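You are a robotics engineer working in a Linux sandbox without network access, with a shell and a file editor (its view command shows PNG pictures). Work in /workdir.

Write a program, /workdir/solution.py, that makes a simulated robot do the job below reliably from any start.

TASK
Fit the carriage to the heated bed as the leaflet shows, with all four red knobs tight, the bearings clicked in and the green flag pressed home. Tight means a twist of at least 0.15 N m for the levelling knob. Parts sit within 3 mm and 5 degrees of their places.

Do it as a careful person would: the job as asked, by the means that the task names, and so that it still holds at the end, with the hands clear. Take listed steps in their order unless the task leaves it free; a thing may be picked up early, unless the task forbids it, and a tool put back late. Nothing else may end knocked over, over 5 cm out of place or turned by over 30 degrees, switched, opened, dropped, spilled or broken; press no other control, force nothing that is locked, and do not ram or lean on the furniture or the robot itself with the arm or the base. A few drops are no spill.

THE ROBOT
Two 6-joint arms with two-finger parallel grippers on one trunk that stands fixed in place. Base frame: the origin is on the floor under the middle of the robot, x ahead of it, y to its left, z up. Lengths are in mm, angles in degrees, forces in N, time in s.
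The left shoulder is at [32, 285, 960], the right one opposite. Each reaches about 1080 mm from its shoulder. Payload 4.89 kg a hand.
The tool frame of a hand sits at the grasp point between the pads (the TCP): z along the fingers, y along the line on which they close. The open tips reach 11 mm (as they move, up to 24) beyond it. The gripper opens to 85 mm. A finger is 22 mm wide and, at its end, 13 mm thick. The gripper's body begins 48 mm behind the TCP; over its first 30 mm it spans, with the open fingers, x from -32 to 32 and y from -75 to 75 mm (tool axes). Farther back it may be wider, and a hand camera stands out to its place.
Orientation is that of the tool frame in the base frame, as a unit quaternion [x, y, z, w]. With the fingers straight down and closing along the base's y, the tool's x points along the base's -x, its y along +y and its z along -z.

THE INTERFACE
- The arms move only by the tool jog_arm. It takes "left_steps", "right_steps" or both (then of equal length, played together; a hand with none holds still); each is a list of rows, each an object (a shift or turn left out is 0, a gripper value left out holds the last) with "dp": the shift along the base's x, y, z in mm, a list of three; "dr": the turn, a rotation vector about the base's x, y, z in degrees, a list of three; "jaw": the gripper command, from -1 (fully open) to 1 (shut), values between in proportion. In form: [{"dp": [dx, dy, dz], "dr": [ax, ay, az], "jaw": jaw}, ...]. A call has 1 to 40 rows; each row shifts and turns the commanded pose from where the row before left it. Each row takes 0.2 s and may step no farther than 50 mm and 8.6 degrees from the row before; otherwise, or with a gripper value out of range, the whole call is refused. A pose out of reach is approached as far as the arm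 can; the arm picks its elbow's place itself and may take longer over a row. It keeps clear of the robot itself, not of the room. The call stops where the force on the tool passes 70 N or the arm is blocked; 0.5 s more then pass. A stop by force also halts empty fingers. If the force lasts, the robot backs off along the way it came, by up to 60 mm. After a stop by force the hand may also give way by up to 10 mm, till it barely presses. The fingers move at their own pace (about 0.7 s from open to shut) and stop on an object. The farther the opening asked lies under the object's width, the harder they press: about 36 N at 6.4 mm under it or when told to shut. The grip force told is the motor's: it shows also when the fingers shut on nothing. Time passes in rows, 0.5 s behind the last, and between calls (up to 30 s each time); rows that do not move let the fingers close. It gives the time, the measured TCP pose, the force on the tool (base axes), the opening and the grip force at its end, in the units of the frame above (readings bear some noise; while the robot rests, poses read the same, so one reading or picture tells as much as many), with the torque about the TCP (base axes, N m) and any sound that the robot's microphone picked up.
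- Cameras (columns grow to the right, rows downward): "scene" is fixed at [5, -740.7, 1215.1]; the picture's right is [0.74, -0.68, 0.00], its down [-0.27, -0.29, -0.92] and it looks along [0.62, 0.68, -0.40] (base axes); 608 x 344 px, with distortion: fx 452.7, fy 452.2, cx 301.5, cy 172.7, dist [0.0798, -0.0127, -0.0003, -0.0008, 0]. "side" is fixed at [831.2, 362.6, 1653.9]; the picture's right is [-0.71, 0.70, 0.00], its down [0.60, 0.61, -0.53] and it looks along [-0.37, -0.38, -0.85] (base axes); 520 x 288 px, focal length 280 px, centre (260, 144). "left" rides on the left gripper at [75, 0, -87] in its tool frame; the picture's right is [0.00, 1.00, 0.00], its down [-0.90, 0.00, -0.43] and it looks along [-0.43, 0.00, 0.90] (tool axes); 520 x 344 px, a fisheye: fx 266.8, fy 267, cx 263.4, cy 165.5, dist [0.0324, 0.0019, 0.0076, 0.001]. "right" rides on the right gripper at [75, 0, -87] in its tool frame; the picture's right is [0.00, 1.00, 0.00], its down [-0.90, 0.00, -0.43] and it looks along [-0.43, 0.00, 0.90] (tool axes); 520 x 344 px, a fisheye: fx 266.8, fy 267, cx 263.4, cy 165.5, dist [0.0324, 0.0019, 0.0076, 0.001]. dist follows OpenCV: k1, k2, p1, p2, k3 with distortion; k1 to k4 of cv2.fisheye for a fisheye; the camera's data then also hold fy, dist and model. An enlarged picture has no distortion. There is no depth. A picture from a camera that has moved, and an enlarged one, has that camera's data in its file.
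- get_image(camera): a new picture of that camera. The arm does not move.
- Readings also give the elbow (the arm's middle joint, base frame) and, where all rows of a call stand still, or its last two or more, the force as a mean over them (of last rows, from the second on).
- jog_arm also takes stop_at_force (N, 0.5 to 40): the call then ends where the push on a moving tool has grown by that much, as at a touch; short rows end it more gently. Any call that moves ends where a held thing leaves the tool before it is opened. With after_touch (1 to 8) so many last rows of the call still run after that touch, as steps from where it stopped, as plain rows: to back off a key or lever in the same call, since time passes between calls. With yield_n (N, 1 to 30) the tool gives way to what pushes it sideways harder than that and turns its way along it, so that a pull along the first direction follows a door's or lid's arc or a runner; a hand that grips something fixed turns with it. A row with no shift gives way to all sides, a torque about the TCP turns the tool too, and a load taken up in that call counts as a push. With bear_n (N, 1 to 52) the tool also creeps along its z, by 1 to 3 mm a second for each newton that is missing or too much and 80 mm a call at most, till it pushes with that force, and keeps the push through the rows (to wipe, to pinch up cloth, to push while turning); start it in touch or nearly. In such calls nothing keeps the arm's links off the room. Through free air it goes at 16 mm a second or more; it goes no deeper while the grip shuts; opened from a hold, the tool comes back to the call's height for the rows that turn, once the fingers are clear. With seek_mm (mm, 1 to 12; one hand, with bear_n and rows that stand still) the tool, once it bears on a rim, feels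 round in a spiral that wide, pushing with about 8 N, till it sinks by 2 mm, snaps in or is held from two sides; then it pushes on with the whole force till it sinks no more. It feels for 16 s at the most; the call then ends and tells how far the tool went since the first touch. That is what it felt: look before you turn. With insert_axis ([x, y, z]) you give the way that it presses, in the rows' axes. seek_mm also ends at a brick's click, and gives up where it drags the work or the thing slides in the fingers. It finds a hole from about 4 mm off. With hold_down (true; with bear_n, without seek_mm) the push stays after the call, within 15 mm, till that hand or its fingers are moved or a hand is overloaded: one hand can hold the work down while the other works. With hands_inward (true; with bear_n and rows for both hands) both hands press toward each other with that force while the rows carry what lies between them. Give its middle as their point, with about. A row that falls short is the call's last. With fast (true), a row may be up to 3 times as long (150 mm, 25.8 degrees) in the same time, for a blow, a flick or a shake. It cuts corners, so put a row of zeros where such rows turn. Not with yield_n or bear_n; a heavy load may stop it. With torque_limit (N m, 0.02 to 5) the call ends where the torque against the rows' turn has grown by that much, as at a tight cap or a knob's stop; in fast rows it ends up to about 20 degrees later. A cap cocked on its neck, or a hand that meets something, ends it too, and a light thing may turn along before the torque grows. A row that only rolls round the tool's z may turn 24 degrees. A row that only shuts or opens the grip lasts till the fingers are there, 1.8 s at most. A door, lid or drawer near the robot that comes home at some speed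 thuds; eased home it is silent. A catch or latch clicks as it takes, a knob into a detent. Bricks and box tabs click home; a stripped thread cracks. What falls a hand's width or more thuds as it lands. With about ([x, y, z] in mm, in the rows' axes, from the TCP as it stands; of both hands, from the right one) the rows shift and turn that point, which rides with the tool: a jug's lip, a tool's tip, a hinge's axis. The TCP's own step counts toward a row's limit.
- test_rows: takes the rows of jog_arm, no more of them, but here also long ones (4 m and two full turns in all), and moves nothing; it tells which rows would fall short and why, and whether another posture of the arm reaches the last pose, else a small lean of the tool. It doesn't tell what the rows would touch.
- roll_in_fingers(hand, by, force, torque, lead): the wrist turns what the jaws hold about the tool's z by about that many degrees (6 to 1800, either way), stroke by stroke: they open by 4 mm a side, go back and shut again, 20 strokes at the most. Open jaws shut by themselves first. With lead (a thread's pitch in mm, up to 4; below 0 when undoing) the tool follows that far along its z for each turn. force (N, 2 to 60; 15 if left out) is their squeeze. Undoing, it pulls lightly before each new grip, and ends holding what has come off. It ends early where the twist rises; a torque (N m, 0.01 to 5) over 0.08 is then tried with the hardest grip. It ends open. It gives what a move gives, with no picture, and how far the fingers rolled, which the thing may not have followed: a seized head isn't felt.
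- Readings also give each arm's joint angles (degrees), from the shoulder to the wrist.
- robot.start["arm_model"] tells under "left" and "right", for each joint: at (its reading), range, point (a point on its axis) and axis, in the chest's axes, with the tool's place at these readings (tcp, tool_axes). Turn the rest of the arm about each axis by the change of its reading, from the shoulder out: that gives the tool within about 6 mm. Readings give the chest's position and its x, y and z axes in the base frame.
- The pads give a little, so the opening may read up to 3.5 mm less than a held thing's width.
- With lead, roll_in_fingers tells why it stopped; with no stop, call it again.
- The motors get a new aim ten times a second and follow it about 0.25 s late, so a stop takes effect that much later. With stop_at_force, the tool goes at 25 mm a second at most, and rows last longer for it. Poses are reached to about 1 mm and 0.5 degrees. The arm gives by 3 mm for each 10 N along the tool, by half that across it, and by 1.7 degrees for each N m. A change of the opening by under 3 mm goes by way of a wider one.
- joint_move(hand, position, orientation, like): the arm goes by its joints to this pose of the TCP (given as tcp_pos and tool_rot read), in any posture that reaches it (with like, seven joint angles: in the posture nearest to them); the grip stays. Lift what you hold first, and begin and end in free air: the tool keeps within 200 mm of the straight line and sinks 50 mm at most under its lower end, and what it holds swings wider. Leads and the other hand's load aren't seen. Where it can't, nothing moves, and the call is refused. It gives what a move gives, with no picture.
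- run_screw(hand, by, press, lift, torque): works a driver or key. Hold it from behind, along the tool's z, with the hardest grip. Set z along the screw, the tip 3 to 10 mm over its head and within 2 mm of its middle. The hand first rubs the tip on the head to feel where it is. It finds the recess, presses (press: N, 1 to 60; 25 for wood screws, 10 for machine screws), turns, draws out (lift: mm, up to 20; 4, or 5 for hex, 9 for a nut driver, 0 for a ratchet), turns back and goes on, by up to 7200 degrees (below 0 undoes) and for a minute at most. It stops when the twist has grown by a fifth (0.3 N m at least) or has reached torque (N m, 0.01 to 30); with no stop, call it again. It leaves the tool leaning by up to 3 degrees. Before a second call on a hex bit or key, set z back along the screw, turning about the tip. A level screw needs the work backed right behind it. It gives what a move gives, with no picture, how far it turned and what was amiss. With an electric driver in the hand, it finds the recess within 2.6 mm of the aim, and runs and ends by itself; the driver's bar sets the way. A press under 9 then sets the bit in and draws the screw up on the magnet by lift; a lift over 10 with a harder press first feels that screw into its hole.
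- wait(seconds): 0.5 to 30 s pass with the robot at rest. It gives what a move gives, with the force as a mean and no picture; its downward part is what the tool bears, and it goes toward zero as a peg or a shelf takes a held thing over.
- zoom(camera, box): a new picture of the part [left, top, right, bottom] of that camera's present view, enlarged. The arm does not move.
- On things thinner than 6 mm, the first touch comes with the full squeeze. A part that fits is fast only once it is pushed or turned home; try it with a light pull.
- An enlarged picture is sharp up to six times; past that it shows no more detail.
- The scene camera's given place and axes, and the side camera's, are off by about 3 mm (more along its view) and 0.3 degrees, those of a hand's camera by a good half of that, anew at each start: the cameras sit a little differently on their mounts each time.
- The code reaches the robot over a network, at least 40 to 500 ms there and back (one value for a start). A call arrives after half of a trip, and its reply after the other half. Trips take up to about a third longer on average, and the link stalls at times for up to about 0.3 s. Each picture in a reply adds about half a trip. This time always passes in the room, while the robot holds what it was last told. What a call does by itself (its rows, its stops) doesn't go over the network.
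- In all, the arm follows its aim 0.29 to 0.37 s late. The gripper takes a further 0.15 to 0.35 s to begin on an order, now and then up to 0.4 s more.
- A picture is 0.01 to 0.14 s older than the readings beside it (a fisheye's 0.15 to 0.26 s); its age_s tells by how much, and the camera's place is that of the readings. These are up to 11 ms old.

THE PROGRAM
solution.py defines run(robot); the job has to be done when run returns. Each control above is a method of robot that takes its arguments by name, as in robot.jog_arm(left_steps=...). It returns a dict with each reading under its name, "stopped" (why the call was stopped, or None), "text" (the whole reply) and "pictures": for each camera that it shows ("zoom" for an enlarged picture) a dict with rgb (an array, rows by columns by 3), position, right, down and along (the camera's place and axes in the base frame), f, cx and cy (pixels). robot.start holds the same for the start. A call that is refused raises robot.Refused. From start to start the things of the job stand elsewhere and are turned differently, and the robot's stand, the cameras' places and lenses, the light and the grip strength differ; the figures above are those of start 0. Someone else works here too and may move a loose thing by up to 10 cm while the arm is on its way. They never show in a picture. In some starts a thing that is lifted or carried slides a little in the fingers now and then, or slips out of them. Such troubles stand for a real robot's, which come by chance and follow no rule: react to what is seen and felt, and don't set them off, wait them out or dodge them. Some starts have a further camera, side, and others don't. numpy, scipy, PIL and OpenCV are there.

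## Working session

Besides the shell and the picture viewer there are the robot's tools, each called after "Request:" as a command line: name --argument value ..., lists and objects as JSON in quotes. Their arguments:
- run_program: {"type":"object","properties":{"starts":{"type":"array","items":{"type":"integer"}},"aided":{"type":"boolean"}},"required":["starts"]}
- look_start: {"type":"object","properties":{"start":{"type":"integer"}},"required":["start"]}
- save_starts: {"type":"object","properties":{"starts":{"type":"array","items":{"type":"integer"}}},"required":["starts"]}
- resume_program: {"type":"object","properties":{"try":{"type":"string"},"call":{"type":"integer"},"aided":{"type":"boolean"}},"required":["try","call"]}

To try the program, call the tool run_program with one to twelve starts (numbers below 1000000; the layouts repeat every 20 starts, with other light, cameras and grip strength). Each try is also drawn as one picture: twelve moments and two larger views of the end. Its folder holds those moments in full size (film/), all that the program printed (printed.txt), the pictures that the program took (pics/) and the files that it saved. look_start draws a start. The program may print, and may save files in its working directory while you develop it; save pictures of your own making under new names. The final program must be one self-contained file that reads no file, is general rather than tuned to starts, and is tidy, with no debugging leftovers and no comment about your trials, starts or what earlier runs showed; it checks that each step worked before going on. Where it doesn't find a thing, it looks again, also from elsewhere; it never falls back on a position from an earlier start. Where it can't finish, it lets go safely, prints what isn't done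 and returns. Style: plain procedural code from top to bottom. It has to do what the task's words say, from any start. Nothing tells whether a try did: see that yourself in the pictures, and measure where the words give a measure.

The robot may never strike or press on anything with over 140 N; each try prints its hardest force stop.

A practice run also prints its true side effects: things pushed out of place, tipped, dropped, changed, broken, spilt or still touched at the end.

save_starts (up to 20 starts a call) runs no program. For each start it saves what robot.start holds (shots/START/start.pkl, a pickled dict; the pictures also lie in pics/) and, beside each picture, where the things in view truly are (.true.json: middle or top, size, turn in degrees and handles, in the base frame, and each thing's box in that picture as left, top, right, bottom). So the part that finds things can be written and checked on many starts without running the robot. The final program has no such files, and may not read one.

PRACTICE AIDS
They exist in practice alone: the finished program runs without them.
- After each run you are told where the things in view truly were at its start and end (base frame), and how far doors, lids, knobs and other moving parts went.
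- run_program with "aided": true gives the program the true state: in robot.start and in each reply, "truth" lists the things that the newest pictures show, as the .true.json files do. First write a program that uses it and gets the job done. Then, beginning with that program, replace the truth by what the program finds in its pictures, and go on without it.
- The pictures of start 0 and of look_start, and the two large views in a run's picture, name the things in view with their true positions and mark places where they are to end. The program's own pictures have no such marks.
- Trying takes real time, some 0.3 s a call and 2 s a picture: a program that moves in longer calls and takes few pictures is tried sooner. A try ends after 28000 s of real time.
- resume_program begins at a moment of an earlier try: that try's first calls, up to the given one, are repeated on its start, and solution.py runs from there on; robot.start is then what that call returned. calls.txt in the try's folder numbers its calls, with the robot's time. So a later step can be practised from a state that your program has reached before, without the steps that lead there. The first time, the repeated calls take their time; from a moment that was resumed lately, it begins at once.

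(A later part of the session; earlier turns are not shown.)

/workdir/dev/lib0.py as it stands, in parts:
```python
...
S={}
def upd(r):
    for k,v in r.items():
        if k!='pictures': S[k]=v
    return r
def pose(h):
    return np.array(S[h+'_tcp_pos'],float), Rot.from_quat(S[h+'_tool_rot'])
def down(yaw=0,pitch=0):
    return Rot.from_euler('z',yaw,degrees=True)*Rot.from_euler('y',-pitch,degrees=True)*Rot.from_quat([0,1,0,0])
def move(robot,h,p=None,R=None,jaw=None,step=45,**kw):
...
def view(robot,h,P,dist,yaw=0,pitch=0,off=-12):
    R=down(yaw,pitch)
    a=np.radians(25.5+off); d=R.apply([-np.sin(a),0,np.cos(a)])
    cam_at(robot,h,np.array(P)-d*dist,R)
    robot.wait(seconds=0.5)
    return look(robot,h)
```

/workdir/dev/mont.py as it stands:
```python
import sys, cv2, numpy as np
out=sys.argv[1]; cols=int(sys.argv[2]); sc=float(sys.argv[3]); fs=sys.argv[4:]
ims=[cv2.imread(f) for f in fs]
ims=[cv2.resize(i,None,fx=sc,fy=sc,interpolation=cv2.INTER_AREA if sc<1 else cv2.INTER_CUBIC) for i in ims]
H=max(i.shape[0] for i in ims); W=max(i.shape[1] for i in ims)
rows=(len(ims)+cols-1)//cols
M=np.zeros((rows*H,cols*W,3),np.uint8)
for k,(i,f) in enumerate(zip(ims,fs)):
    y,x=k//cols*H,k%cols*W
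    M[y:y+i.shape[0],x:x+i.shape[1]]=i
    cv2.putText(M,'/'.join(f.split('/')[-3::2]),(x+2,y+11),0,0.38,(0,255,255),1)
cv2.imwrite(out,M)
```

View /tmp/m.png

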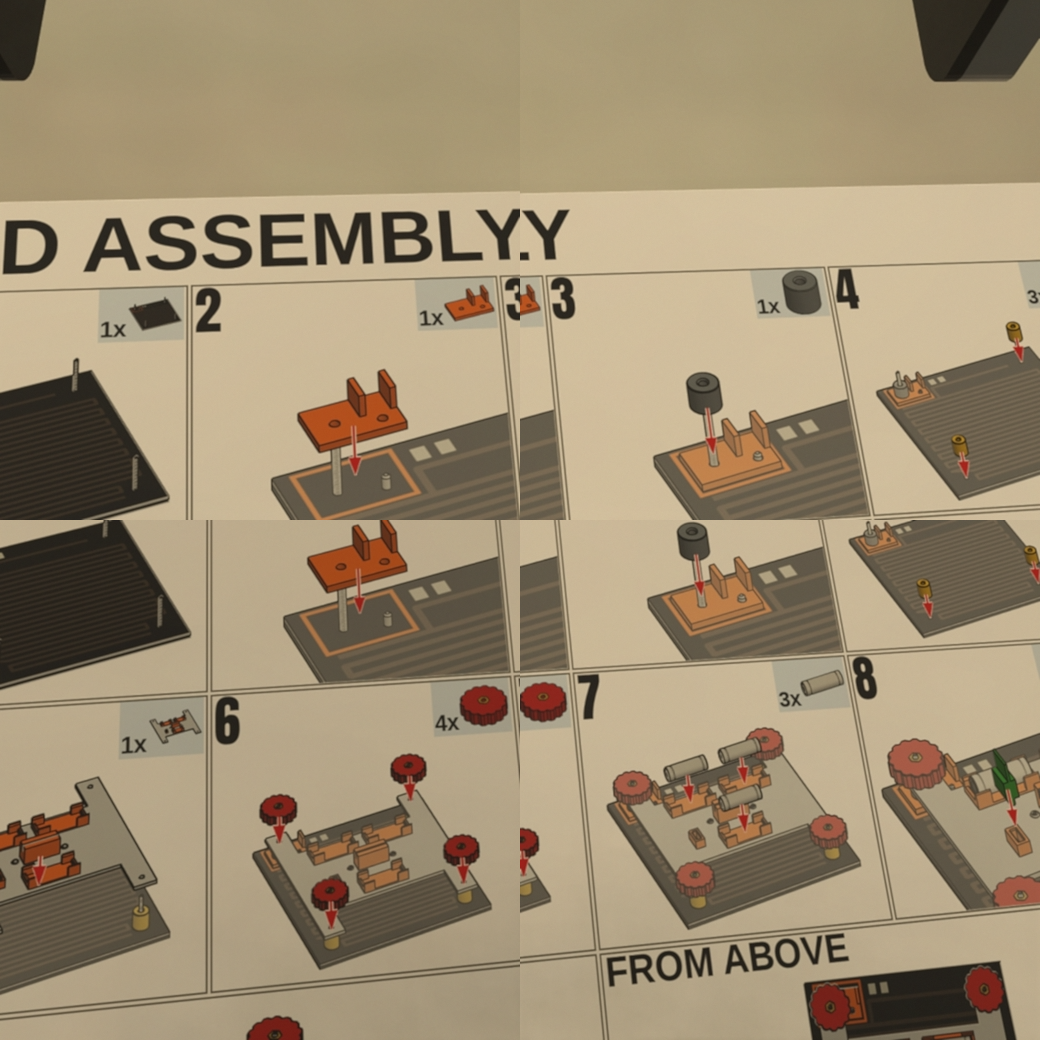

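View /tmp/m2.png

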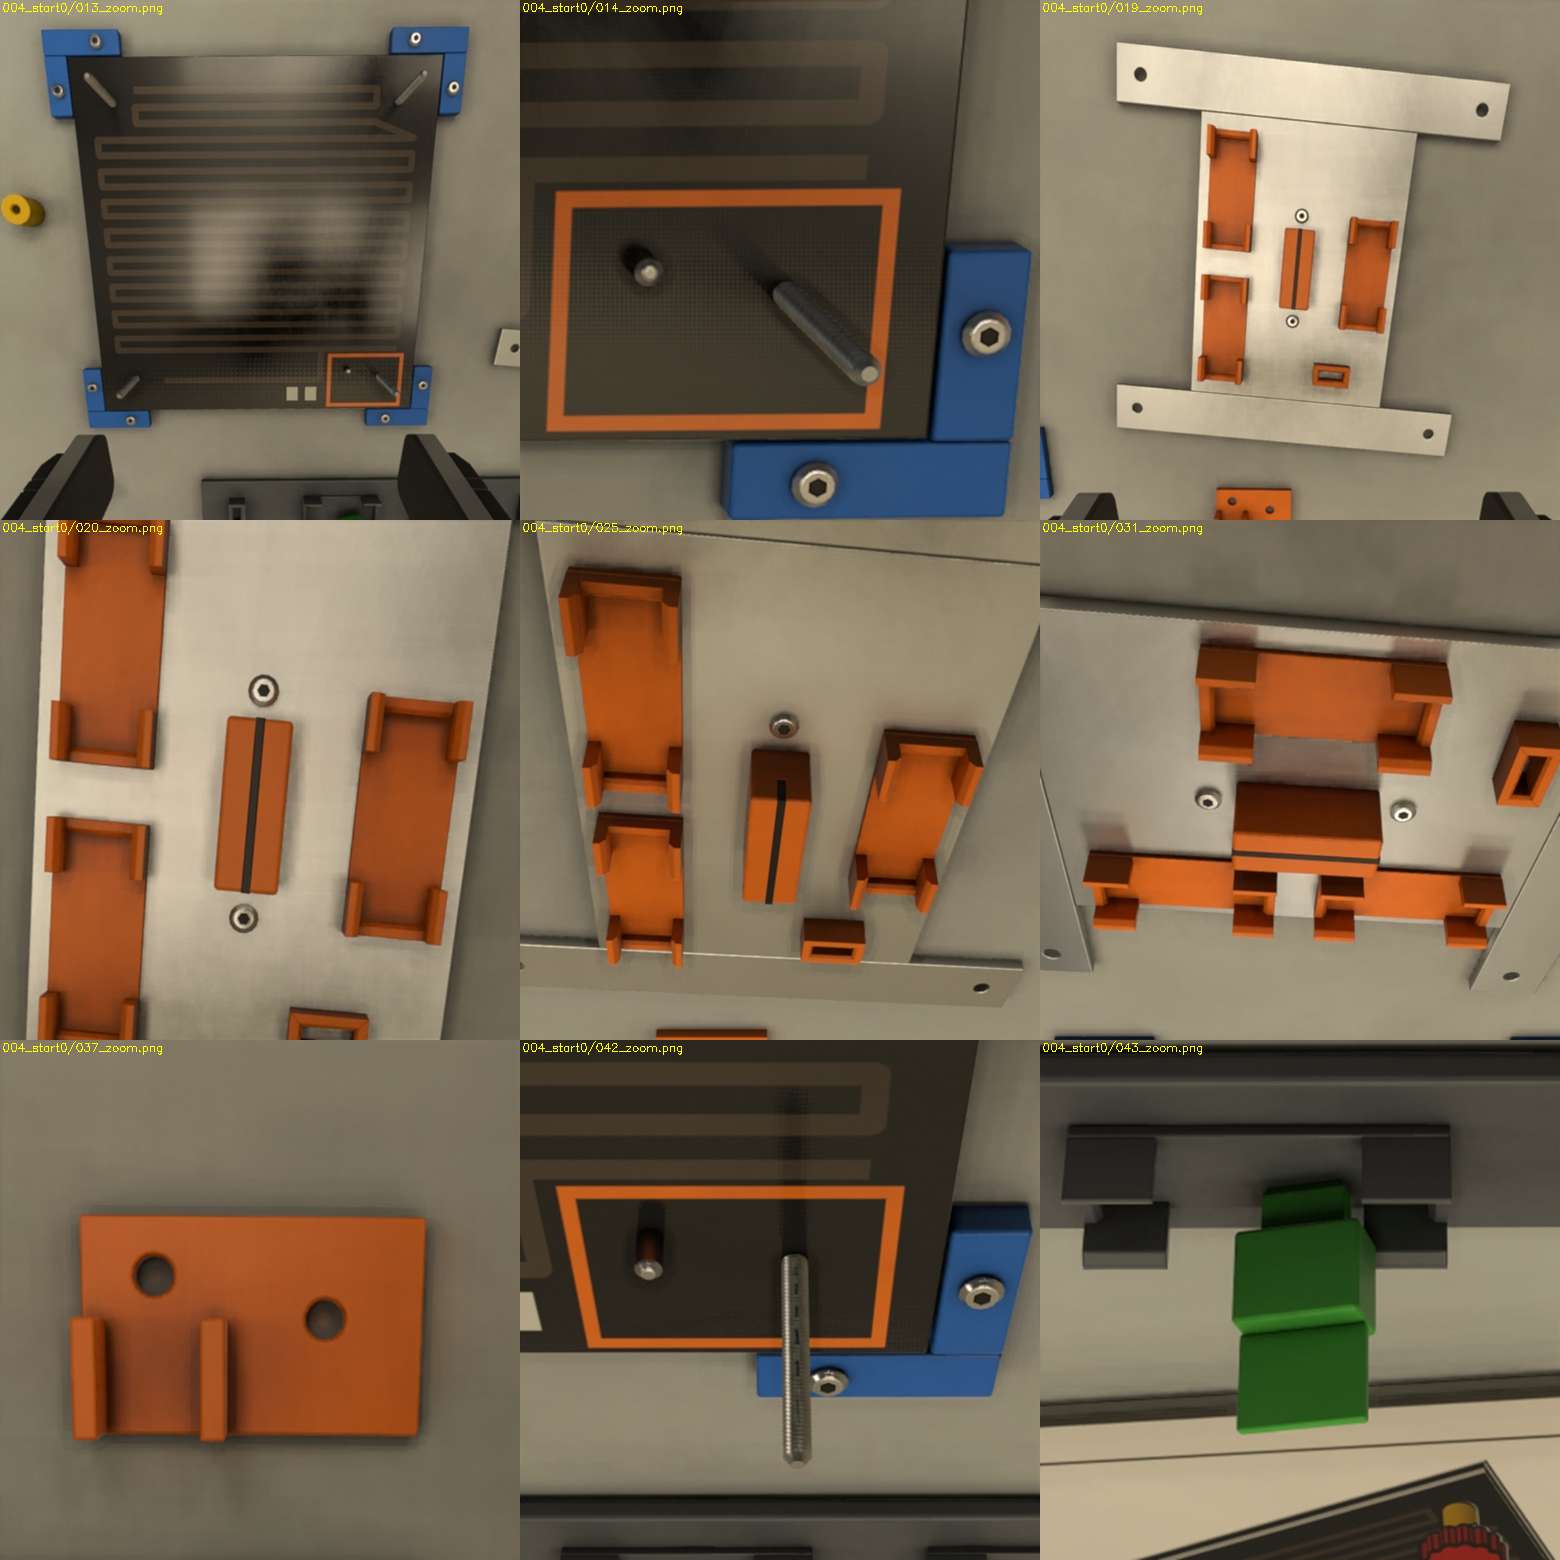

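```bash
cd /workdir; python3 dev/mont.py /tmp/m.png 4 0.66 $(for i in $(seq 0 19); do echo shots/$i/pics/000_scene.png; done); python3 - <<'E'
import pickle,numpy as np
np.set_printoptions(suppress=True,precision=2,linewidth=200)
for s in range(20):
    d=pickle.load(open(f'shots/{s}/start.pkl','rb'))
    p=d['pictures']
    print(s,d['left_tcp_pos'],d['left_tool_rot'],d['right_tcp_pos'],d['right_tool_rot'],d['chest position'],list(p), p['scene']['position'], p['left']['rgb'].shape,p['left']['f'],p['left'].get('model'),p['right']['f'],p['scene']['rgb'].shape,p['scene']['f'], d['arm_model']['left']['point'][0])
E
```

```text
0 [528.8, 185.9, 982.9] [0.0, 1.0, 0.0, 0.0] [662.7, -372.2, 1077.1] [-0.001, 1.0, -0.001, 0.0] [0.0, -0.1, 960.1] ['scene', 'right', 'left', 'side'] [   5.  -740.7 1215.1] (344, 520, 3) 266.8 fisheye 266.8 (344, 608, 3) 452.7 [60.0, 420.0, 0.0]
1 [642.1, 78.4, 980.0] [0.0, 1.0, 0.0, 0.0] [488.4, -381.5, 1038.1] [-0.001, 1.0, -0.002, 0.001] [0.0, 0.0, 959.9] ['scene', 'right', 'left', 'side'] [ 111.4 -821.8 1197.8] (344, 520, 3) 266.8 fisheye 266.8 (344, 608, 3) 452.7 [60.0, 420.0, 0.0]
2 [552.2, 96.8, 987.2] [0.0, 1.0, 0.0, 0.0] [581.0, -375.4, 991.5] [0.0, 1.0, 0.0, 0.0] [-0.1, -0.1, 960.0] ['scene', 'right', 'left', 'side'] [  83.2 -764.  1166.3] (344, 520, 3) 266.8 fisheye 266.8 (344, 608, 3) 451.2 [60.0, 420.0, 0.0]
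3 [559.4, 38.7, 1040.8] [0.0, 1.0, 0.0, 0.0] [499.3, -526.7, 979.3] [0.0, 1.0, 0.0, 0.0] [0.0, 0.1, 960.0] ['scene', 'right', 'left', 'side'] [ -36.7 -883.1 1260.8] (344, 520, 3) 266.8 fisheye 266.8 (344, 608, 3) 452.7 [60.0, 420.0, 0.0]
4 [556.1, 69.4, 1066.9] [0.0, 1.0, 0.0, 0.0] [595.0, -543.2, 1082.6] [0.0, 1.0, 0.0, 0.0] [0.0, -0.2, 960.1] ['scene', 'right', 'left', 'side'] [ -51.6 -926.7 1281.7] (344, 520, 3) 266.8 fisheye 266.8 (344, 608, 3) 452.7 [60.0, 420.0, 0.0]
5 [555.5, -74.4, 1059.5] [0.0, 1.0, 0.0, 0.0] [413.5, -489.5, 1023.2] [-0.001, 1.0, 0.0, 0.0] [-0.1, 0.1, 960.1] ['scene', 'right', 'left', 'side'] [ 228.7  744.7 1143.7] (344, 520, 3) 266.8 fisheye 266.8 (344, 608, 3) 396.7 [60.0, 420.0, 0.0]
6 [621.8, 284.0, 1005.7] [0.0, 1.0, 0.0, 0.0] [507.3, -238.1, 1081.8] [0.0, 1.0, 0.0, 0.0] [0.1, 0.1, 960.0] ['scene', 'right', 'left', 'side'] [-133.1 -151.2 1186.6] (344, 520, 3) 266.8 fisheye 266.8 (344, 608, 3) 451.1 [60.0, 420.0, 0.0]
7 [515.3, 220.6, 1076.6] [0.0, 1.0, 0.0, 0.0] [624.0, -257.7, 1007.5] [0.0, 1.0, 0.0, 0.0] [0.1, 0.0, 959.9] ['scene', 'right', 'left', 'side'] [ 106.2 -640.9 1232.1] (344, 520, 3) 266.8 fisheye 266.8 (344, 608, 3) 413.5 [60.0, 420.0, 0.0]
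8 [534.7, 168.8, 993.5] [0.0, 1.0, 0.0, 0.0] [647.0, -328.6, 1016.0] [0.0, 1.0, 0.0, 0.0] [-0.0, -0.1, 959.9] ['scene', 'right', 'left', 'side'] [1228.9  638.4 1063.1] (344, 520, 3) 266.8 fisheye 266.8 (344, 608, 3) 448.8 [60.0, 420.0, 0.0]
9 [658.0, 293.1, 997.4] [0.0, 1.0, 0.0, 0.0] [678.4, -278.4, 1031.2] [0.0, 1.0, 0.0, 0.0] [-0.1, 0.3, 959.9] ['scene', 'right', 'left', 'side'] [  58.8 -764.5 1118.6] (344, 520, 3) 266.8 fisheye 266.8 (344, 608, 3) 452.7 [60.0, 420.0, 0.0]
10 [552.9, 91.1, 1075.1] [0.0, 1.0, 0.0, 0.0] [607.7, -525.2, 1032.3] [0.0, 1.0, 0.0, 0.0] [0.0, -0.0, 960.1] ['scene', 'right', 'left', 'side'] [ 210.9 -943.3 1232.1] (344, 520, 3) 266.8 fisheye 266.8 (344, 608, 3) 452.7 [60.0, 420.0, 0.0]
11 [581.7, 230.0, 982.7] [0.0, 1.0, 0.0, 0.0] [649.2, -367.3, 994.8] [0.0, 1.0, 0.0, 0.0] [-0.0, -0.0, 959.9] ['scene', 'right', 'left', 'side'] [  30.7 -792.  1157.3] (344, 520, 3) 266.8 fisheye 266.8 (344, 608, 3) 452.7 [60.0, 420.0, 0.0]
12 [644.2, 57.8, 975.1] [0.0, 1.0, 0.0, 0.0] [586.5, -493.2, 1009.8] [0.0, 1.0, 0.0, 0.0] [0.2, 0.0, 959.9] ['scene', 'right', 'left', 'side'] [   18.9 -1225.9  1128.9] (344, 520, 3) 266.8 fisheye 266.8 (344, 608, 3) 452.7 [60.0, 420.0, 0.0]
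13 [620.4, 147.1, 1080.4] [0.0, 1.0, 0.0, 0.0] [657.5, -459.9, 1073.8] [0.0, 1.0, 0.0, 0.0] [0.2, -0.1, 960.1] ['scene', 'right', 'left', 'side'] [ 354.   879.6 1247.3] (344, 520, 3) 266.8 fisheye 266.8 (344, 608, 3) 384.8 [60.0, 420.0, 0.0]
14 [602.3, 61.0, 1004.4] [0.0, 1.0, 0.0, 0.0] [454.8, -406.9, 1042.9] [-0.001, 1.0, -0.001, 0.0] [0.1, 0.1, 960.0] ['scene', 'right', 'left', 'side'] [ 346.4 -855.9 1204.6] (344, 520, 3) 266.8 fisheye 266.8 (344, 608, 3) 452.7 [60.0, 420.0, 0.0]
15 [537.6, 158.8, 1016.6] [0.0, 1.0, 0.0, 0.0] [557.7, -362.1, 983.3] [0.0, 1.0, 0.0, 0.0] [0.2, -0.1, 960.1] ['scene', 'right', 'left', 'side'] [ 151.1 -824.3 1080.6] (344, 520, 3) 266.8 fisheye 266.8 (344, 608, 3) 452.7 [60.0, 420.0, 0.0]
16 [533.4, 172.2, 989.8] [0.0, 1.0, 0.0, 0.0] [706.8, -362.4, 982.5] [0.0, 1.0, 0.0, 0.0] [-0.1, 0.1, 959.9] ['scene', 'right', 'left', 'side'] [ 197.9 -875.  1185.5] (344, 520, 3) 266.8 fisheye 266.8 (344, 608, 3) 452.7 [60.0, 420.0, 0.0]
17 [538.2, 156.1, 1078.0] [-0.001, 1.0, 0.0, 0.0] [497.8, -394.4, 1016.5] [-0.001, 1.0, -0.001, 0.0] [0.1, 0.1, 960.0] ['scene', 'right', 'left', 'side'] [  40.8 -711.6 1211.5] (344, 520, 3) 266.8 fisheye 266.8 (344, 608, 3) 452.7 [60.0, 420.0, 0.0]
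18 [691.8, 182.9, 997.9] [0.0, 1.0, 0.0, 0.0] [707.0, -361.1, 986.6] [-0.001, 1.0, -0.001, 0.001] [0.1, -0.1, 959.9] ['scene', 'right', 'left', 'side'] [  93.4  843.5 1141.6] (344, 520, 3) 266.8 fisheye 266.8 (344, 608, 3) 410.4 [60.0, 420.0, 0.0]
19 [560.5, 2.8, 1059.6] [0.0, 1.0, 0.0, 0.0] [492.6, -613.1, 985.6] [0.0, 1.0, 0.0, 0.0] [0.1, 0.1, 960.0] ['scene', 'right', 'left', 'side'] [  153.9 -1053.4  1099.6] (344, 520, 3) 266.8 fisheye 266.8 (344, 608, 3) 452.7 [60.0, 420.0, 0.0]
```

View /tmp/m.png

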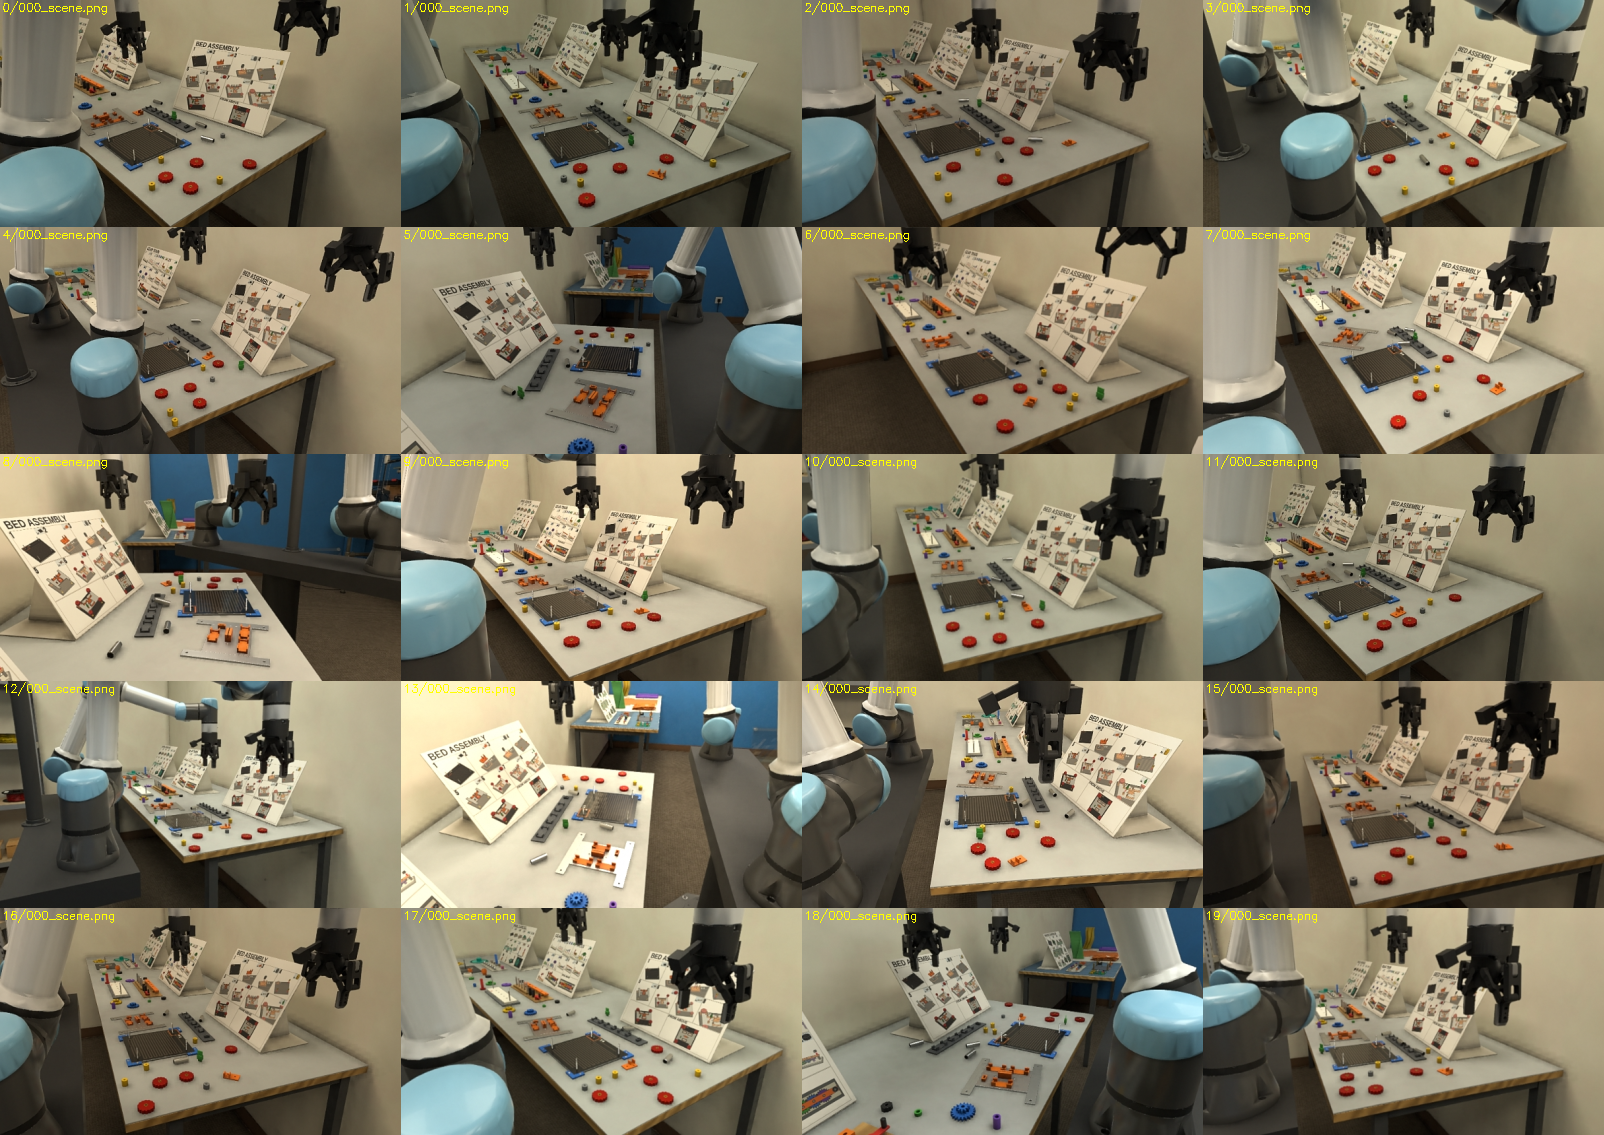

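```bash
cd /workdir; cat > solution.py <<'E'
import sys; sys.path.insert(0,'/workdir/dev')
from lib0 import *
import time
def err(h,p,R):
    p0,R0=pose(h); return np.round(p0-p,2), np.round(np.degrees((R0*R.inv()).as_rotvec()),2), S['t']
def run(robot):
    upd(robot.start)
    print([a for a in dir(robot) if not a.startswith('_')])
    h='left'
    for p,yaw in (([520,95,850],0),([370,-55,850],60),([600,200,850],-90)):
        p=np.array(p,float);R=down(yaw)
        move(robot,h,p,R); print('first',err(h,p,R))
        upd(robot.wait(seconds=1)); print('wait',err(h,p,R))
        upd(robot.jog_arm(left_steps=[{'dp':[0,0,0]}])); print('zero',err(h,p,R))
        for i in range(3):
            move(robot,h,p,R); print('again',err(h,p,R))
    for d in ([.3,0,0],[.3,0,0],[.3,0,0],[-.3,0,0],[-.3,0,0],[-.3,0,0],[0,1,0],[0,1,0],[0,-1,0],[0,-1,0],[0,0,-10],[0,0,-10],[0,0,10],[0,0,10]):
        upd(robot.jog_arm(left_steps=[{'dp':d}])); print(d,err(h,p,R))
    for j in (-0.5,0,0.25,0.5,0.6,0.75,1):
        upd(robot.jog_arm(left_steps=[{'jaw':j}])); print(j,S['left_grip_width'],S['left_finger_force'],S['t'])
    move(robot,h,[560,-50,800],down(0))
    move(robot,h,[560,-50,770],down(0))
    r=upd(robot.jog_arm(left_steps=[{'dp':[0,0,-2]}]*20,stop_at_force=3)); print(r['text'])
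    r=upd(robot.wait(seconds=1)); print(r['text'])
    move(robot,h,[560,-50,770],down(0),jaw=0)
    r=upd(robot.jog_arm(left_steps=[{'dp':[0,0,-1]}]*30,stop_at_force=3)); print(r['stopped'],S['left_tcp_pos'],S['left_contact_force'],S['left_grip_width'])
    for i in range(4):
        r=upd(robot.jog_arm(left_steps=[{'dp':[0,0,-1]},{},{}])); print(r['stopped'],S['left_tcp_pos'],S['left_contact_force'],S['left_grip_width'])
    move(robot,h,[560,-50,770],down(0),jaw=0.5)
    r=upd(robot.jog_arm(left_steps=[{'dp':[0,0,-1]}]*30,stop_at_force=3)); print(r['stopped'],S['left_tcp_pos'],S['left_contact_force'],S['left_grip_width'])
    move(robot,h,[560,-50,850],down(0))
    r=robot.test_rows(left_steps=[{'dp':[400,0,0]},{'dp':[0,0,-50]}]); print(r)
    r=robot.test_rows(left_steps=[{'dp':[40,0,0]},{'dp':[0,0,-50]}]); print(r['text'])
    r=robot.test_rows(left_steps=[{'dr':[0,0,170]},{'dr':[0,0,100]}]); print(r['text'])
E
```

```text
(no output)
```

Request:
run_program --starts '[0]'

```text
start 0: the program ran to its end; ended at 73 s after 55 calls; force stops 0; side effects: none; picture: runs/005_start0/film.png
truly, at the start (base frame, mm): strain relief middle [566.0, 245.0, 748.0], turned -90.0 degrees; short spacer middle [669.0, -126.0, 747.0], turned -117.0 degrees; long spacer middle [332.0, -199.0, 749.0], turned 62.0 degrees; long spacer middle [422.0, -113.0, 749.0], turned 120.0 degrees; long spacer middle [477.0, -297.0, 749.0], turned 11.0 degrees; bed carriage middle [435.0, 270.0, 751.0], turned 175.0 degrees; linear bearing middle [688.0, 282.0, 747.0], turned -78.0 degrees; linear bearing middle [613.0, -110.0, 747.0], turned 106.0 degrees; linear bearing middle [671.0, -15.0, 747.0], turned -84.0 degrees; levelling knob middle [383.0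, -188.0, 745.0], turned 18.0 degrees; levelling knob middle [402.0, -267.0, 745.0], turned 31.0 degrees; levelling knob middle [491.0, -191.0, 745.0], turned 167.0 degrees; levelling knob middle [598.0, -298.0, 745.0], turned -42.0 degrees; end stop flag middle [624.0, 83.0, 766.0], turned -165.0 degrees; bearing rest middle [620.0, 125.0, 749.0], turned -90.0 degrees; heated bed middle [445.0, 20.0, 761.0], turned -90.0 degrees
truly, at the end (base frame, mm): strain relief middle [566.0, 245.0, 748.0], turned -90.0 degrees; short spacer middle [669.0, -126.0, 747.0], turned -117.0 degrees; long spacer middle [332.0, -199.0, 749.0], turned 62.0 degrees; long spacer middle [422.0, -113.0, 749.0], turned 120.0 degrees; long spacer middle [477.0, -297.0, 749.0], turned 11.0 degrees; bed carriage middle [435.0, 270.0, 751.0], turned 175.0 degrees; linear bearing middle [688.0, 282.0, 747.0], turned -78.0 degrees; linear bearing middle [613.0, -110.0, 747.0], turned 106.0 degrees; linear bearing middle [671.0, -15.0, 747.0], turned -84.0 degrees; levelling knob middle [383.0, -188.0, 745.0], turned 18.0 degrees; levelling knob middle [402.0, -267.0, 745.0], turned 31.0 degrees; levelling knob middle [491.0, -191.0, 745.0], turned 167.0 degrees; levelling knob middle [598.0, -298.0, 745.0], turned -42.0 degrees; end stop flag middle [624.0, 83.0, 766.0], turned -165.0 degrees; heated bed middle [445.0, 20.0, 761.0], turned -90.0 degrees; bearing rest middle [620.0, 125.0, 749.0], turned -90.0 degrees
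rce: [-0.1, -0.2, -0.1]
right_moment: [-0.01, -0.01, -0.02]
right_grip_width: 85.4
right_finger_force: 0.0
right_joint angles: [-8.3, 13.7, 0.0, 84.1, 97.9, 90.1, -8.3]
right_elbow: [164.1, -427.7, 1372.6]
left joints allow a turn about the tool's z of: [200.0, -140.0]
chest position: [0.0, -0.1, 960.1]
chest axes: [[1.0, 0.0, 0.0], [0.0, 1.0, 0.0], [0.0, 0.0, 1.0]]
stopped in row 3 (left hand): the force on the tool changed by as much as was asked; the commanded pose now lies on the row's line, as far along as the tool got
t: 59.1
left_tcp_pos: [561.3, -50.2, 770.0]
left_tool_rot: [-0.001, 1.0, -0.003, 0.002]
left_contact_force: [-0.1, 1.1, 1.0]
left_mean force: [-0.15, 0.07, 0.28]
left_moment: [0.01, -0.01, -0.01]
left_grip_width: 0.2
left_finger_force: 28.6
left_joint angles: [31.9, 41.9, 0.0, 90.6, 132.8, 89.8, 32.0]
left_elbow: [297.3, 262.9, 1275.9]
right_tcp_pos: [662.5, -372.6, 1077.1]
right_tool_rot: [-0.001, 1.0, -0.001, 0.0]
right_contact_force: [-0.3, -0.3, -0.2]
right_mean force: [0.11, 0.24, 0.31]
right_moment: [0.03, 0.01, 0.02]
right_grip_width: 85.4
right_finger_force: 0.1
right_joint angles: [-8.3, 13.7, 0.0, 84.1, 97.9, 90.1, -8.3]
right_elbow: [164.1, -427.7, 1372.6]
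chest position: [0.0, -0.1, 960.1]
chest axes: [[1.0, 0.0, 0.0], [0.0, 1.0, 0.0], [0.0, 0.0, 1.0]]
stopped in row 5 (left hand): the force on the tool changed by as much as was asked; the commanded pose now lies on the row's line, as far along as the tool got [559.7, -49.7, 768.0] [0.1, 0.1, -0.3] 42.9
None [559.7, -49.7, 767.9] [-0.6, 0.7, 2.5] 42.9
None [559.7, -49.4, 767.8] [1.6, -1.6, 4.9] 43.0
None [559.7, -49.3, 767.7] [1.0, -0.8, 6.4] 43.0
None [559.7, -49.8, 767.5] [-1.8, 0.1, 8.4] 43.0
stopped in row 4 (left hand): the force on the tool changed by as much as was asked; the commanded pose now lies on the row's line, as far along as the tool got [560.3, -50.2, 770.1] [1.0, 0.3, 0.0] 21.2
{'stopped': None, 'text': 'left hand would fall short: row 1, 2 (row 1: joint 3 at its end (1 is at the shoulder); short by 115.0 mm and 0.0 degrees; no clear posture reaches the last pose from here)', 'left hand would fall short': 'row 1, 2 (row 1: joint 3 at its end (1 is at the shoulder); short by 115.0 mm and 0.0 degrees; no clear posture reaches the last pose from here)', 'pictures': {}}
every row is in reach
left hand would fall short: row 1, 2 (row 1: joint 6 at its end (1 is at the shoulder); short by 1.0 mm and 26.0 degrees; another posture of the arm reaches the last pose)
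```

```bash
cd /workdir; head -54 runs/005_start0/printed.txt
```

```text
['Refused', 'start']
first (array([ 0. , -1.7, -0.8]), array([0.23, 0.11, 0.  ]), 1.6)
wait (array([ 0.1, -1.1, -0.6]), array([0., 0., 0.]), 3.3)
zero (array([ 0.1, -1.1, -0.6]), array([0., 0., 0.]), 4.3)
again (array([0.2, 0.3, 0.5]), array([0., 0., 0.]), 5.3)
again (array([ 0.1,  0.4, -0.5]), array([0., 0., 0.]), 6.4)
again (array([0.1, 0.4, 0.3]), array([0., 0., 0.]), 7.4)
first (array([ 0.5, -0.1, -0.2]), array([ 0.02, -0.26,  0.1 ]), 9.8)
wait (array([ 0.5, -0.1,  0. ]), array([-0.04, -0.16, -0.1 ]), 11.5)
zero (array([ 0.5, -0.1,  0. ]), array([-0.04, -0.16, -0.1 ]), 12.6)
again (array([ 0.5, -0.1,  0. ]), array([ 0.24,  0.27, -0.16]), 13.6)
again (array([-1. , -0.3,  0.2]), array([-0.04, -0.16,  0.41]), 14.6)
again (array([-0.1,  0.4,  0.1]), array([-0.04, -0.16, -0.1 ]), 15.6)
first (array([-0.8, -0.7,  1.6]), array([ 0.08, -0.08, -0.16]), 20.2)
wait (array([-1. , -0.9,  1.7]), array([ 0.08, -0.08, -0.08]), 22.0)
zero (array([-1. , -0.8,  1.6]), array([ 0.08, -0.08, -0.08]), 23.0)
again (array([ 0.1,  0.5, -0.6]), array([ 0.08, -0.08, -0.08]), 24.0)
again (array([-0.6, -0.2,  0.6]), array([ 0.08, -0.08, -0.08]), 25.0)
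again (array([ 1.1, -0.3, -0.4]), array([ 0.08, -0.08, -0.08]), 26.1)
[0.3, 0, 0] (array([ 1. , -0.3, -0.4]), array([ 0.08, -0.08, -0.08]), 27.1)
[0.3, 0, 0] (array([ 1. , -0.3, -0.4]), array([ 0.08, -0.08, -0.08]), 28.1)
[0.3, 0, 0] (array([ 1.7, -1. , -1.4]), array([ 0.08, -0.08, -0.08]), 29.1)
[-0.3, 0, 0] (array([ 1.2,  0.5, -1.5]), array([ 0.08, -0.08, -0.08]), 30.2)
[-0.3, 0, 0] (array([ 1.2,  0.4, -1.5]), array([ 0.08, -0.08, -0.08]), 31.3)
[-0.3, 0, 0] (array([ 0.8, -0.4, -1.4]), array([ 0.08, -0.08, -0.08]), 32.3)
[0, 1, 0] (array([ 0.8,  1.2, -1.5]), array([ 0.08, -0.08, -0.08]), 33.5)
[0, 1, 0] (array([ 0.5,  2.8, -1.7]), array([ 0.08, -0.08, -0.08]), 34.5)
[0, -1, 0] (array([-0.3,  2. , -1.4]), array([ 0.08, -0.08, -0.08]), 35.6)
[0, -1, 0] (array([-0.1,  0.4, -1.4]), array([ 0.08, -0.08, -0.08]), 36.6)
[0, 0, -10] (array([ -0.1,   0.5, -11.1]), array([ 0.08, -0.08, -0.08]), 37.6)
[0, 0, -10] (array([  0.6,   0. , -20.3]), array([ 0.08, -0.08, -0.08]), 38.6)
[0, 0, 10] (array([-0.4,  0.7, -9.7]), array([ 0.08, -0.24, -0.08]), 39.7)
[0, 0, 10] (array([ 0.2,  1.4, -0.5]), array([ 0.08, -0.08, -0.08]), 40.9)
-0.5 64.3 0.1 42.3
0 42.4 0.0 44.0
0.25 32.3 0.2 45.4
0.5 21.1 0.1 46.6
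0.6 17.0 0.2 48.7
0.75 10.9 0.0 50.6
1 0.2 29.4 52.0
t: 57.5
left_tcp_pos: [561.3, -50.2, 770.0]
left_tool_rot: [-0.001, 1.0, -0.003, 0.002]
left_contact_force: [-0.3, -0.9, 0.4]
left_moment: [-0.02, -0.01, 0.01]
left_grip_width: 0.2
left_finger_force: 28.9
left_joint angles: [31.9, 41.9, 0.0, 90.6, 132.8, 89.8, 32.0]
left_elbow: [297.3, 262.9, 1275.9]
right_tcp_pos: [662.5, -372.6, 1077.1]
right_tool_rot: [-0.001, 1.0, -0.001, 0.0]
right_contact_force: [-0.1, -0.2, -0.1]
right_moment: [-0.01, -0.01, -0.02]
right_grip_width: 85.4
```

```bash
cd /workdir; cat > solution.py <<'E'
import sys; sys.path.insert(0,'/workdir/dev')
from lib0 import *
import time, pickle
def run(robot):
    upd(robot.start)
    h='left'
    pic=view(robot,h,[520,95,760],150,0,0,-16)
    upd(robot.wait(seconds=1))
    out=[]
    cmd=np.zeros(3)
    for d in ([0,0,0],[0,0,0],[.3,0,0],[.3,0,0],[.3,0,0],[-.3,0,0],[-.3,0,0],[-.3,0,0],[0,1,0],[0,1,0],[0,-1,0],[0,-1,0],[.1,0,0],[.1,0,0],[.1,0,0],[0,0,10],[0,0,-10],[0,0,20],[0,0,-20],[20,0,0],[-20,0,0],[-20,0,0],[20,0,0],[0,20,0],[0,-20,0]):
        upd(robot.jog_arm(left_steps=[{'dp':d},{},{}])); cmd=cmd+d
        z=robot.zoom(camera=h,box=[190,20,340,170])['pictures']['zoom']
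        out.append((cmd,dict(S),z))
    pickle.dump(out,open('/workdir/dev/t1.pkl','wb'))
    for j in (-1,-0.5,0,0.25,0.5,0.75,1):
        move(robot,h,[580,-60,780],down(0),jaw=j)
        upd(robot.jog_arm(left_steps=[{'jaw':j}]))
        r=upd(robot.jog_arm(left_steps=[{'dp':[0,0,-1]}]*40,stop_at_force=3)); print(j,S['left_tcp_pos'],S['left_contact_force'],S['left_grip_width'])
    move(robot,h,[580,-60,850],down(0))
E
```

```text
(no output)
```

Request:
run_program --starts '[0]'

```text
start 0: the program ran to its end; ended at 104 s after 76 calls; force stops 0; side effects: none; picture: runs/006_start0/film.png
truly, at the start (base frame, mm): strain relief middle [566.0, 245.0, 748.0], turned -90.0 degrees; short spacer middle [669.0, -126.0, 747.0], turned -117.0 degrees; long spacer middle [332.0, -199.0, 749.0], turned 62.0 degrees; long spacer middle [422.0, -113.0, 749.0], turned 120.0 degrees; long spacer middle [477.0, -297.0, 749.0], turned 11.0 degrees; bed carriage middle [435.0, 270.0, 751.0], turned 175.0 degrees; linear bearing middle [688.0, 282.0, 747.0], turned -78.0 degrees; linear bearing middle [613.0, -110.0, 747.0], turned 106.0 degrees; linear bearing middle [671.0, -15.0, 747.0], turned -84.0 degrees; levelling knob middle [383.0, -188.0, 745.0], turned 18.0 degrees; levelling knob middle [402.0, -267.0, 745.0], turned 31.0 degrees; levelling knob middle [491.0, -191.0, 745.0], turned 167.0 degrees; levelling knob middle [598.0, -298.0, 745.0], turned -42.0 degrees; end stop flag middle [624.0, 83.0, 766.0], turned -165.0 degrees; bearing rest middle [620.0, 125.0, 749.0], turned -90.0 degrees; heated bed middle [445.0, 20.0, 761.0], turned -90.0 degrees
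truly, at the end (base frame, mm): strain relief middle [566.0, 245.0, 748.0], turned -90.0 degrees; short spacer middle [669.0, -126.0, 747.0], turned -117.0 degrees; long spacer middle [332.0, -199.0, 749.0], turned 62.0 degrees; long spacer middle [422.0, -113.0, 749.0], turned 120.0 degrees; long spacer middle [477.0, -297.0, 749.0], turned 11.0 degrees; bed carriage middle [435.0, 270.0, 751.0], turned 175.0 degrees; linear bearing middle [688.0, 282.0, 747.0], turned -78.0 degrees; linear bearing middle [613.0, -110.0, 747.0], turned 106.0 degrees; linear bearing middle [671.0, -15.0, 747.0], turned -84.0 degrees; levelling knob middle [383.0, -188.0, 745.0], turned 18.0 degrees; levelling knob middle [402.0, -267.0, 745.0], turned 31.0 degrees; levelling knob middle [491.0, -191.0, 745.0], turned 167.0 degrees; levelling knob middle [598.0, -298.0, 745.0], turned -42.0 degrees; end stop flag middle [624.0, 83.0, 766.0], turned -165.0 degrees; heated bed middle [445.0, 20.0, 761.0], turned -90.0 degrees; bearing rest middle [620.0, 125.0, 749.0], turned -90.0 degrees
-1 [581.7, -60.1, 750.9] [-0.3, 0.2, 0.5] 85.1
-0.5 [579.3, -59.9, 757.7] [-0.3, 0.5, 1.3] 64.3
0 [580.8, -59.8, 762.2] [-0.9, 0.6, 0.4] 42.3
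0.25 [579.5, -59.8, 763.3] [-0.1, 0.0, -0.2] 32.2
0.5 [579.6, -60.0, 764.0] [0.6, 0.0, 0.6] 21.2
0.75 [580.4, -60.4, 764.3] [-0.1, 0.0, -0.4] 10.4
1 [580.1, -59.7, 763.9] [-1.0, 0.2, 0.4] 0.1
```

```bash
cd /workdir; cat > /tmp/a.py <<'E'
import pickle,sys; sys.path.insert(0,'dev')
from lib0 import *
np.set_printoptions(suppress=True,precision=2,linewidth=200)
out=pickle.load(open('dev/t1.pkl','rb'))
def corners(z):
    im=z['rgb'].astype(np.float32); o=(im[...,0]-im[...,2])
    m=(o>90).astype(np.uint8)
    n,l,st,c=cv2.connectedComponentsWithStats(m); k=1+np.argmax(st[1:,4])
    cs,_=cv2.findContours((l==k).astype(np.uint8),cv2.RETR_EXTERNAL,cv2.CHAIN_APPROX_NONE)
    P=cs[0][:,0].astype(float)
    d=((P[:,:1]-z['cx'])/z['f'])*z['right']+((P[:,1:]-z['cy'])/z['f'])*z['down']+z['along']
    W=z['position']+d*((744-z['position'][2])/d[:,2:])
    hull=cv2.convexHull(W[:,:2].astype(np.float32)); M=cv2.moments(hull)
    return np.array([M['m10']/M['m00'],M['m01']/M['m00'],np.sqrt(M['m00'])])
p0=np.array(out[0][1]['left_tcp_pos']); c0=out[0][2]['position']
for cmd,s,z in out:
    print(cmd, 'tcp-cmd',np.array(s['left_tcp_pos'])-p0-cmd,'cam-cmd',z['position']-c0-cmd,'feat',corners(z), z['along']*100)
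E
python3 /tmp/a.py
```

```text
[0. 0. 0.] tcp-cmd [0. 0. 0.] cam-cmd [0. 0. 0.] feat [527.81  87.53  41.66] [ 43.04   0.07 -90.27]
[0. 0. 0.] tcp-cmd [0.  0.1 0. ] cam-cmd [0. 0. 0.] feat [527.8   87.54  41.67] [ 43.04   0.07 -90.27]
[0.3 0.  0. ] tcp-cmd [ 0.9  0.2 -0.3] cam-cmd [ 0.9 -0.3 -0.2] feat [527.94  87.28  41.57] [ 43.05   0.09 -90.26]
[0.6 0.  0. ] tcp-cmd [ 0.6  0.2 -0.2] cam-cmd [ 0.7 -0.3 -0.2] feat [528.02  87.26  41.59] [ 43.04   0.09 -90.26]
[0.9 0.  0. ] tcp-cmd [ 1.4  0.4 -0.2] cam-cmd [ 1.1  0.  -0.1] feat [527.67  87.59  41.6 ] [ 43.04   0.1  -90.27]
[0.6 0.  0. ] tcp-cmd [ 1.7  0.4 -0.2] cam-cmd [ 1.4  0.  -0.1] feat [527.65  87.58  41.62] [ 43.03   0.1  -90.27]
[0.3 0.  0. ] tcp-cmd [ 2.   0.4 -0.2] cam-cmd [ 1.7  0.  -0.1] feat [527.66  87.56  41.55] [ 43.04   0.1  -90.27]
[-0.  0.  0.] tcp-cmd [ 1.4  0.7 -0.1] cam-cmd [ 1.6  0.7 -0.2] feat [527.99  87.53  41.55] [ 43.07   0.06 -90.25]
[-0.  1.  0.] tcp-cmd [ 1.4 -0.3 -0.2] cam-cmd [ 1.6 -0.3 -0.2] feat [527.99  87.53  41.55] [ 43.07   0.06 -90.25]
[-0.  2.  0.] tcp-cmd [ 0.9  0.8 -0.8] cam-cmd [ 0.5  0.5 -0.8] feat [527.64  87.44  41.6 ] [ 43.03   0.07 -90.27]
[-0.  1.  0.] tcp-cmd [ 0.9  0.2 -1. ] cam-cmd [ 0.9  0.2 -1. ] feat [527.9   87.56  41.43] [ 43.02   0.08 -90.27]
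[-0.  0.  0.] tcp-cmd [ 0.9  1.2 -1. ] cam-cmd [ 0.9  1.2 -1. ] feat [527.92  87.53  41.63] [ 43.03   0.07 -90.27]
[0.1 0.  0. ] tcp-cmd [ 0.1  0.5 -0.9] cam-cmd [ 0.   0.4 -1. ] feat [527.82  87.53  41.6 ] [ 43.04   0.09 -90.27]
[0.2 0.  0. ] tcp-cmd [1.2 0.7 0. ] cam-cmd [1.1 0.5 0. ] feat [527.68  87.56  41.6 ] [ 43.05   0.09 -90.26]
[0.3 0.  0. ] tcp-cmd [1.2 0.6 0. ] cam-cmd [1.  0.5 0. ] feat [527.7   87.58  41.58] [ 43.05   0.09 -90.25]
[ 0.3  0.  10. ] tcp-cmd [ 0.7 -0.1 -1.1] cam-cmd [ 0.5  0.  -1. ] feat [527.58  87.61  41.51] [ 43.03   0.07 -90.27]
[0.3 0.  0. ] tcp-cmd [ 1.4 -0.5 -0.9] cam-cmd [ 1.3 -0.6 -1. ] feat [527.83  87.49  41.6 ] [ 43.04   0.09 -90.26]
[ 0.3  0.  20. ] tcp-cmd [ 0.7  0.  -1.3] cam-cmd [ 0.7  0.  -1.7] feat [527.62  87.63  41.48] [ 43.05   0.07 -90.26]
[0.3 0.  0. ] tcp-cmd [ 0.6  0.  -0.9] cam-cmd [ 0.5  0.  -1.1] feat [527.71  87.66  41.52] [ 43.03   0.07 -90.27]
[20.3  0.   0. ] tcp-cmd [ 0.8  0.  -1.8] cam-cmd [ 0.6  0.1 -1.9] feat [527.55  87.64  41.55] [ 43.02   0.09 -90.27]
[0.3 0.  0. ] tcp-cmd [ 0.5  0.  -1.3] cam-cmd [ 0.3  0.1 -1.1] feat [527.85  87.85  41.66] [ 43.02   0.09 -90.28]
[-19.7   0.    0. ] tcp-cmd [-0.3  0.7 -1.3] cam-cmd [-0.6  0.9 -1.2] feat [527.7   87.79  41.55] [ 43.04   0.1  -90.27]
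[0.3 0.  0. ] tcp-cmd [-0.6  0.9 -1.9] cam-cmd [-1.1  0.8 -1.9] feat [527.66  87.53  41.54] [ 43.07   0.09 -90.25]
[ 0.3 20.   0. ] tcp-cmd [-0.6  0.4 -0.7] cam-cmd [-0.7  0.4 -0.7] feat [528.03  87.64  41.45] [ 43.04   0.07 -90.27]
[0.3 0.  0. ] tcp-cmd [-0.6  0.3 -0.7] cam-cmd [-0.8  0.3 -0.7] feat [527.71  87.68  41.63] [ 43.04   0.09 -90.26]
```

```bash
cd /workdir; cat > solution.py <<'E'
import sys; sys.path.insert(0,'/workdir/dev')
from lib0 import *
import time, pickle
def run(robot):
    upd(robot.start)
    out={}
    def shot(tag,h,P,dist,yaw,pitch,half,off=-10):
        p,R=pose(h)
        if p[2]<830: move(robot,h,[p[0],p[1],840])
        R=down(yaw,pitch)
        a=np.radians(25.5+off); d=R.apply([-np.sin(a),0,np.cos(a)])
        t=np.array(P)-d*dist-R.apply([75,0,-87])
        move(robot,h,[t[0],t[1],max(t[2],840)],R)
        if t[2]<840: move(robot,h,t,R)
        upd(robot.wait(seconds=0.5))
        u,v=263.4,165.5+np.radians(off)*267; s=max(29,half/dist*267)
        z=robot.zoom(camera=h,box=[int(u-s),int(max(0,v-s)),int(u+s),int(v+s)])['pictures']['zoom']
        out.setdefault(tag,[]).append((h,dict(S),z))
    move(robot,'right',[450,-600,1050])
    h='left'
    for yaw in (0,90,-90,-170): 
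        if yaw==-90: move(robot,h,None,down(0))
        shot('bed',h,[445,20,744],300,yaw,-10,135)
    for yaw,pitch in ((-170,0),(-90,0),(0,-15),(0,35),(-90,35),(0,0),(90,0)): shot('corner',h,[520,90,755],200,yaw,pitch,42)
    for yaw,pitch in ((90,0),(0,-15),(0,40),(-90,40)): shot('relief',h,[566,245,746],200,yaw,pitch,28)
    for yaw,pitch in ((-90,-15),(0,-15)): shot('carriage',h,[435,270,746],270,yaw,pitch,110)
    for yaw,pitch in ((-5,-15),(-5,35),(-95,35)): shot('carr2',h,[435,270,748],220,yaw,pitch,62)
    for yaw,pitch in ((-95,35),(-5,35),(-5,-15)): shot('socket',h,[485,288,748],200,yaw,pitch,28)
    for yaw,pitch in ((-5,-15),(-5,45)): shot('clip',h,[435,300,748],210,yaw,pitch,32)
    for yaw,pitch in ((15,45),(15,-15),(-75,45)): shot('flag',h,[624,83,766],200,yaw,pitch,26)
    for yaw,pitch in ((0,-15),(0,30)): shot('rest',h,[620,125,748],300,yaw,pitch,150)
    for yaw,pitch in ((0,-15),(0,45)): shot('spacer',h,[422,-113,749],190,yaw,pitch,20)
    for yaw,pitch in ((0,-15),(0,45)): shot('knob',h,[491,-191,745],200,yaw,pitch,28)
    for yaw,pitch in ((0,-15),(0,30)): shot('bearing',h,[613,-110,747],200,yaw,pitch,30)
    pickle.dump(out,open('/workdir/dev/t2.pkl','wb'))
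E
```

```text
(no output)
```

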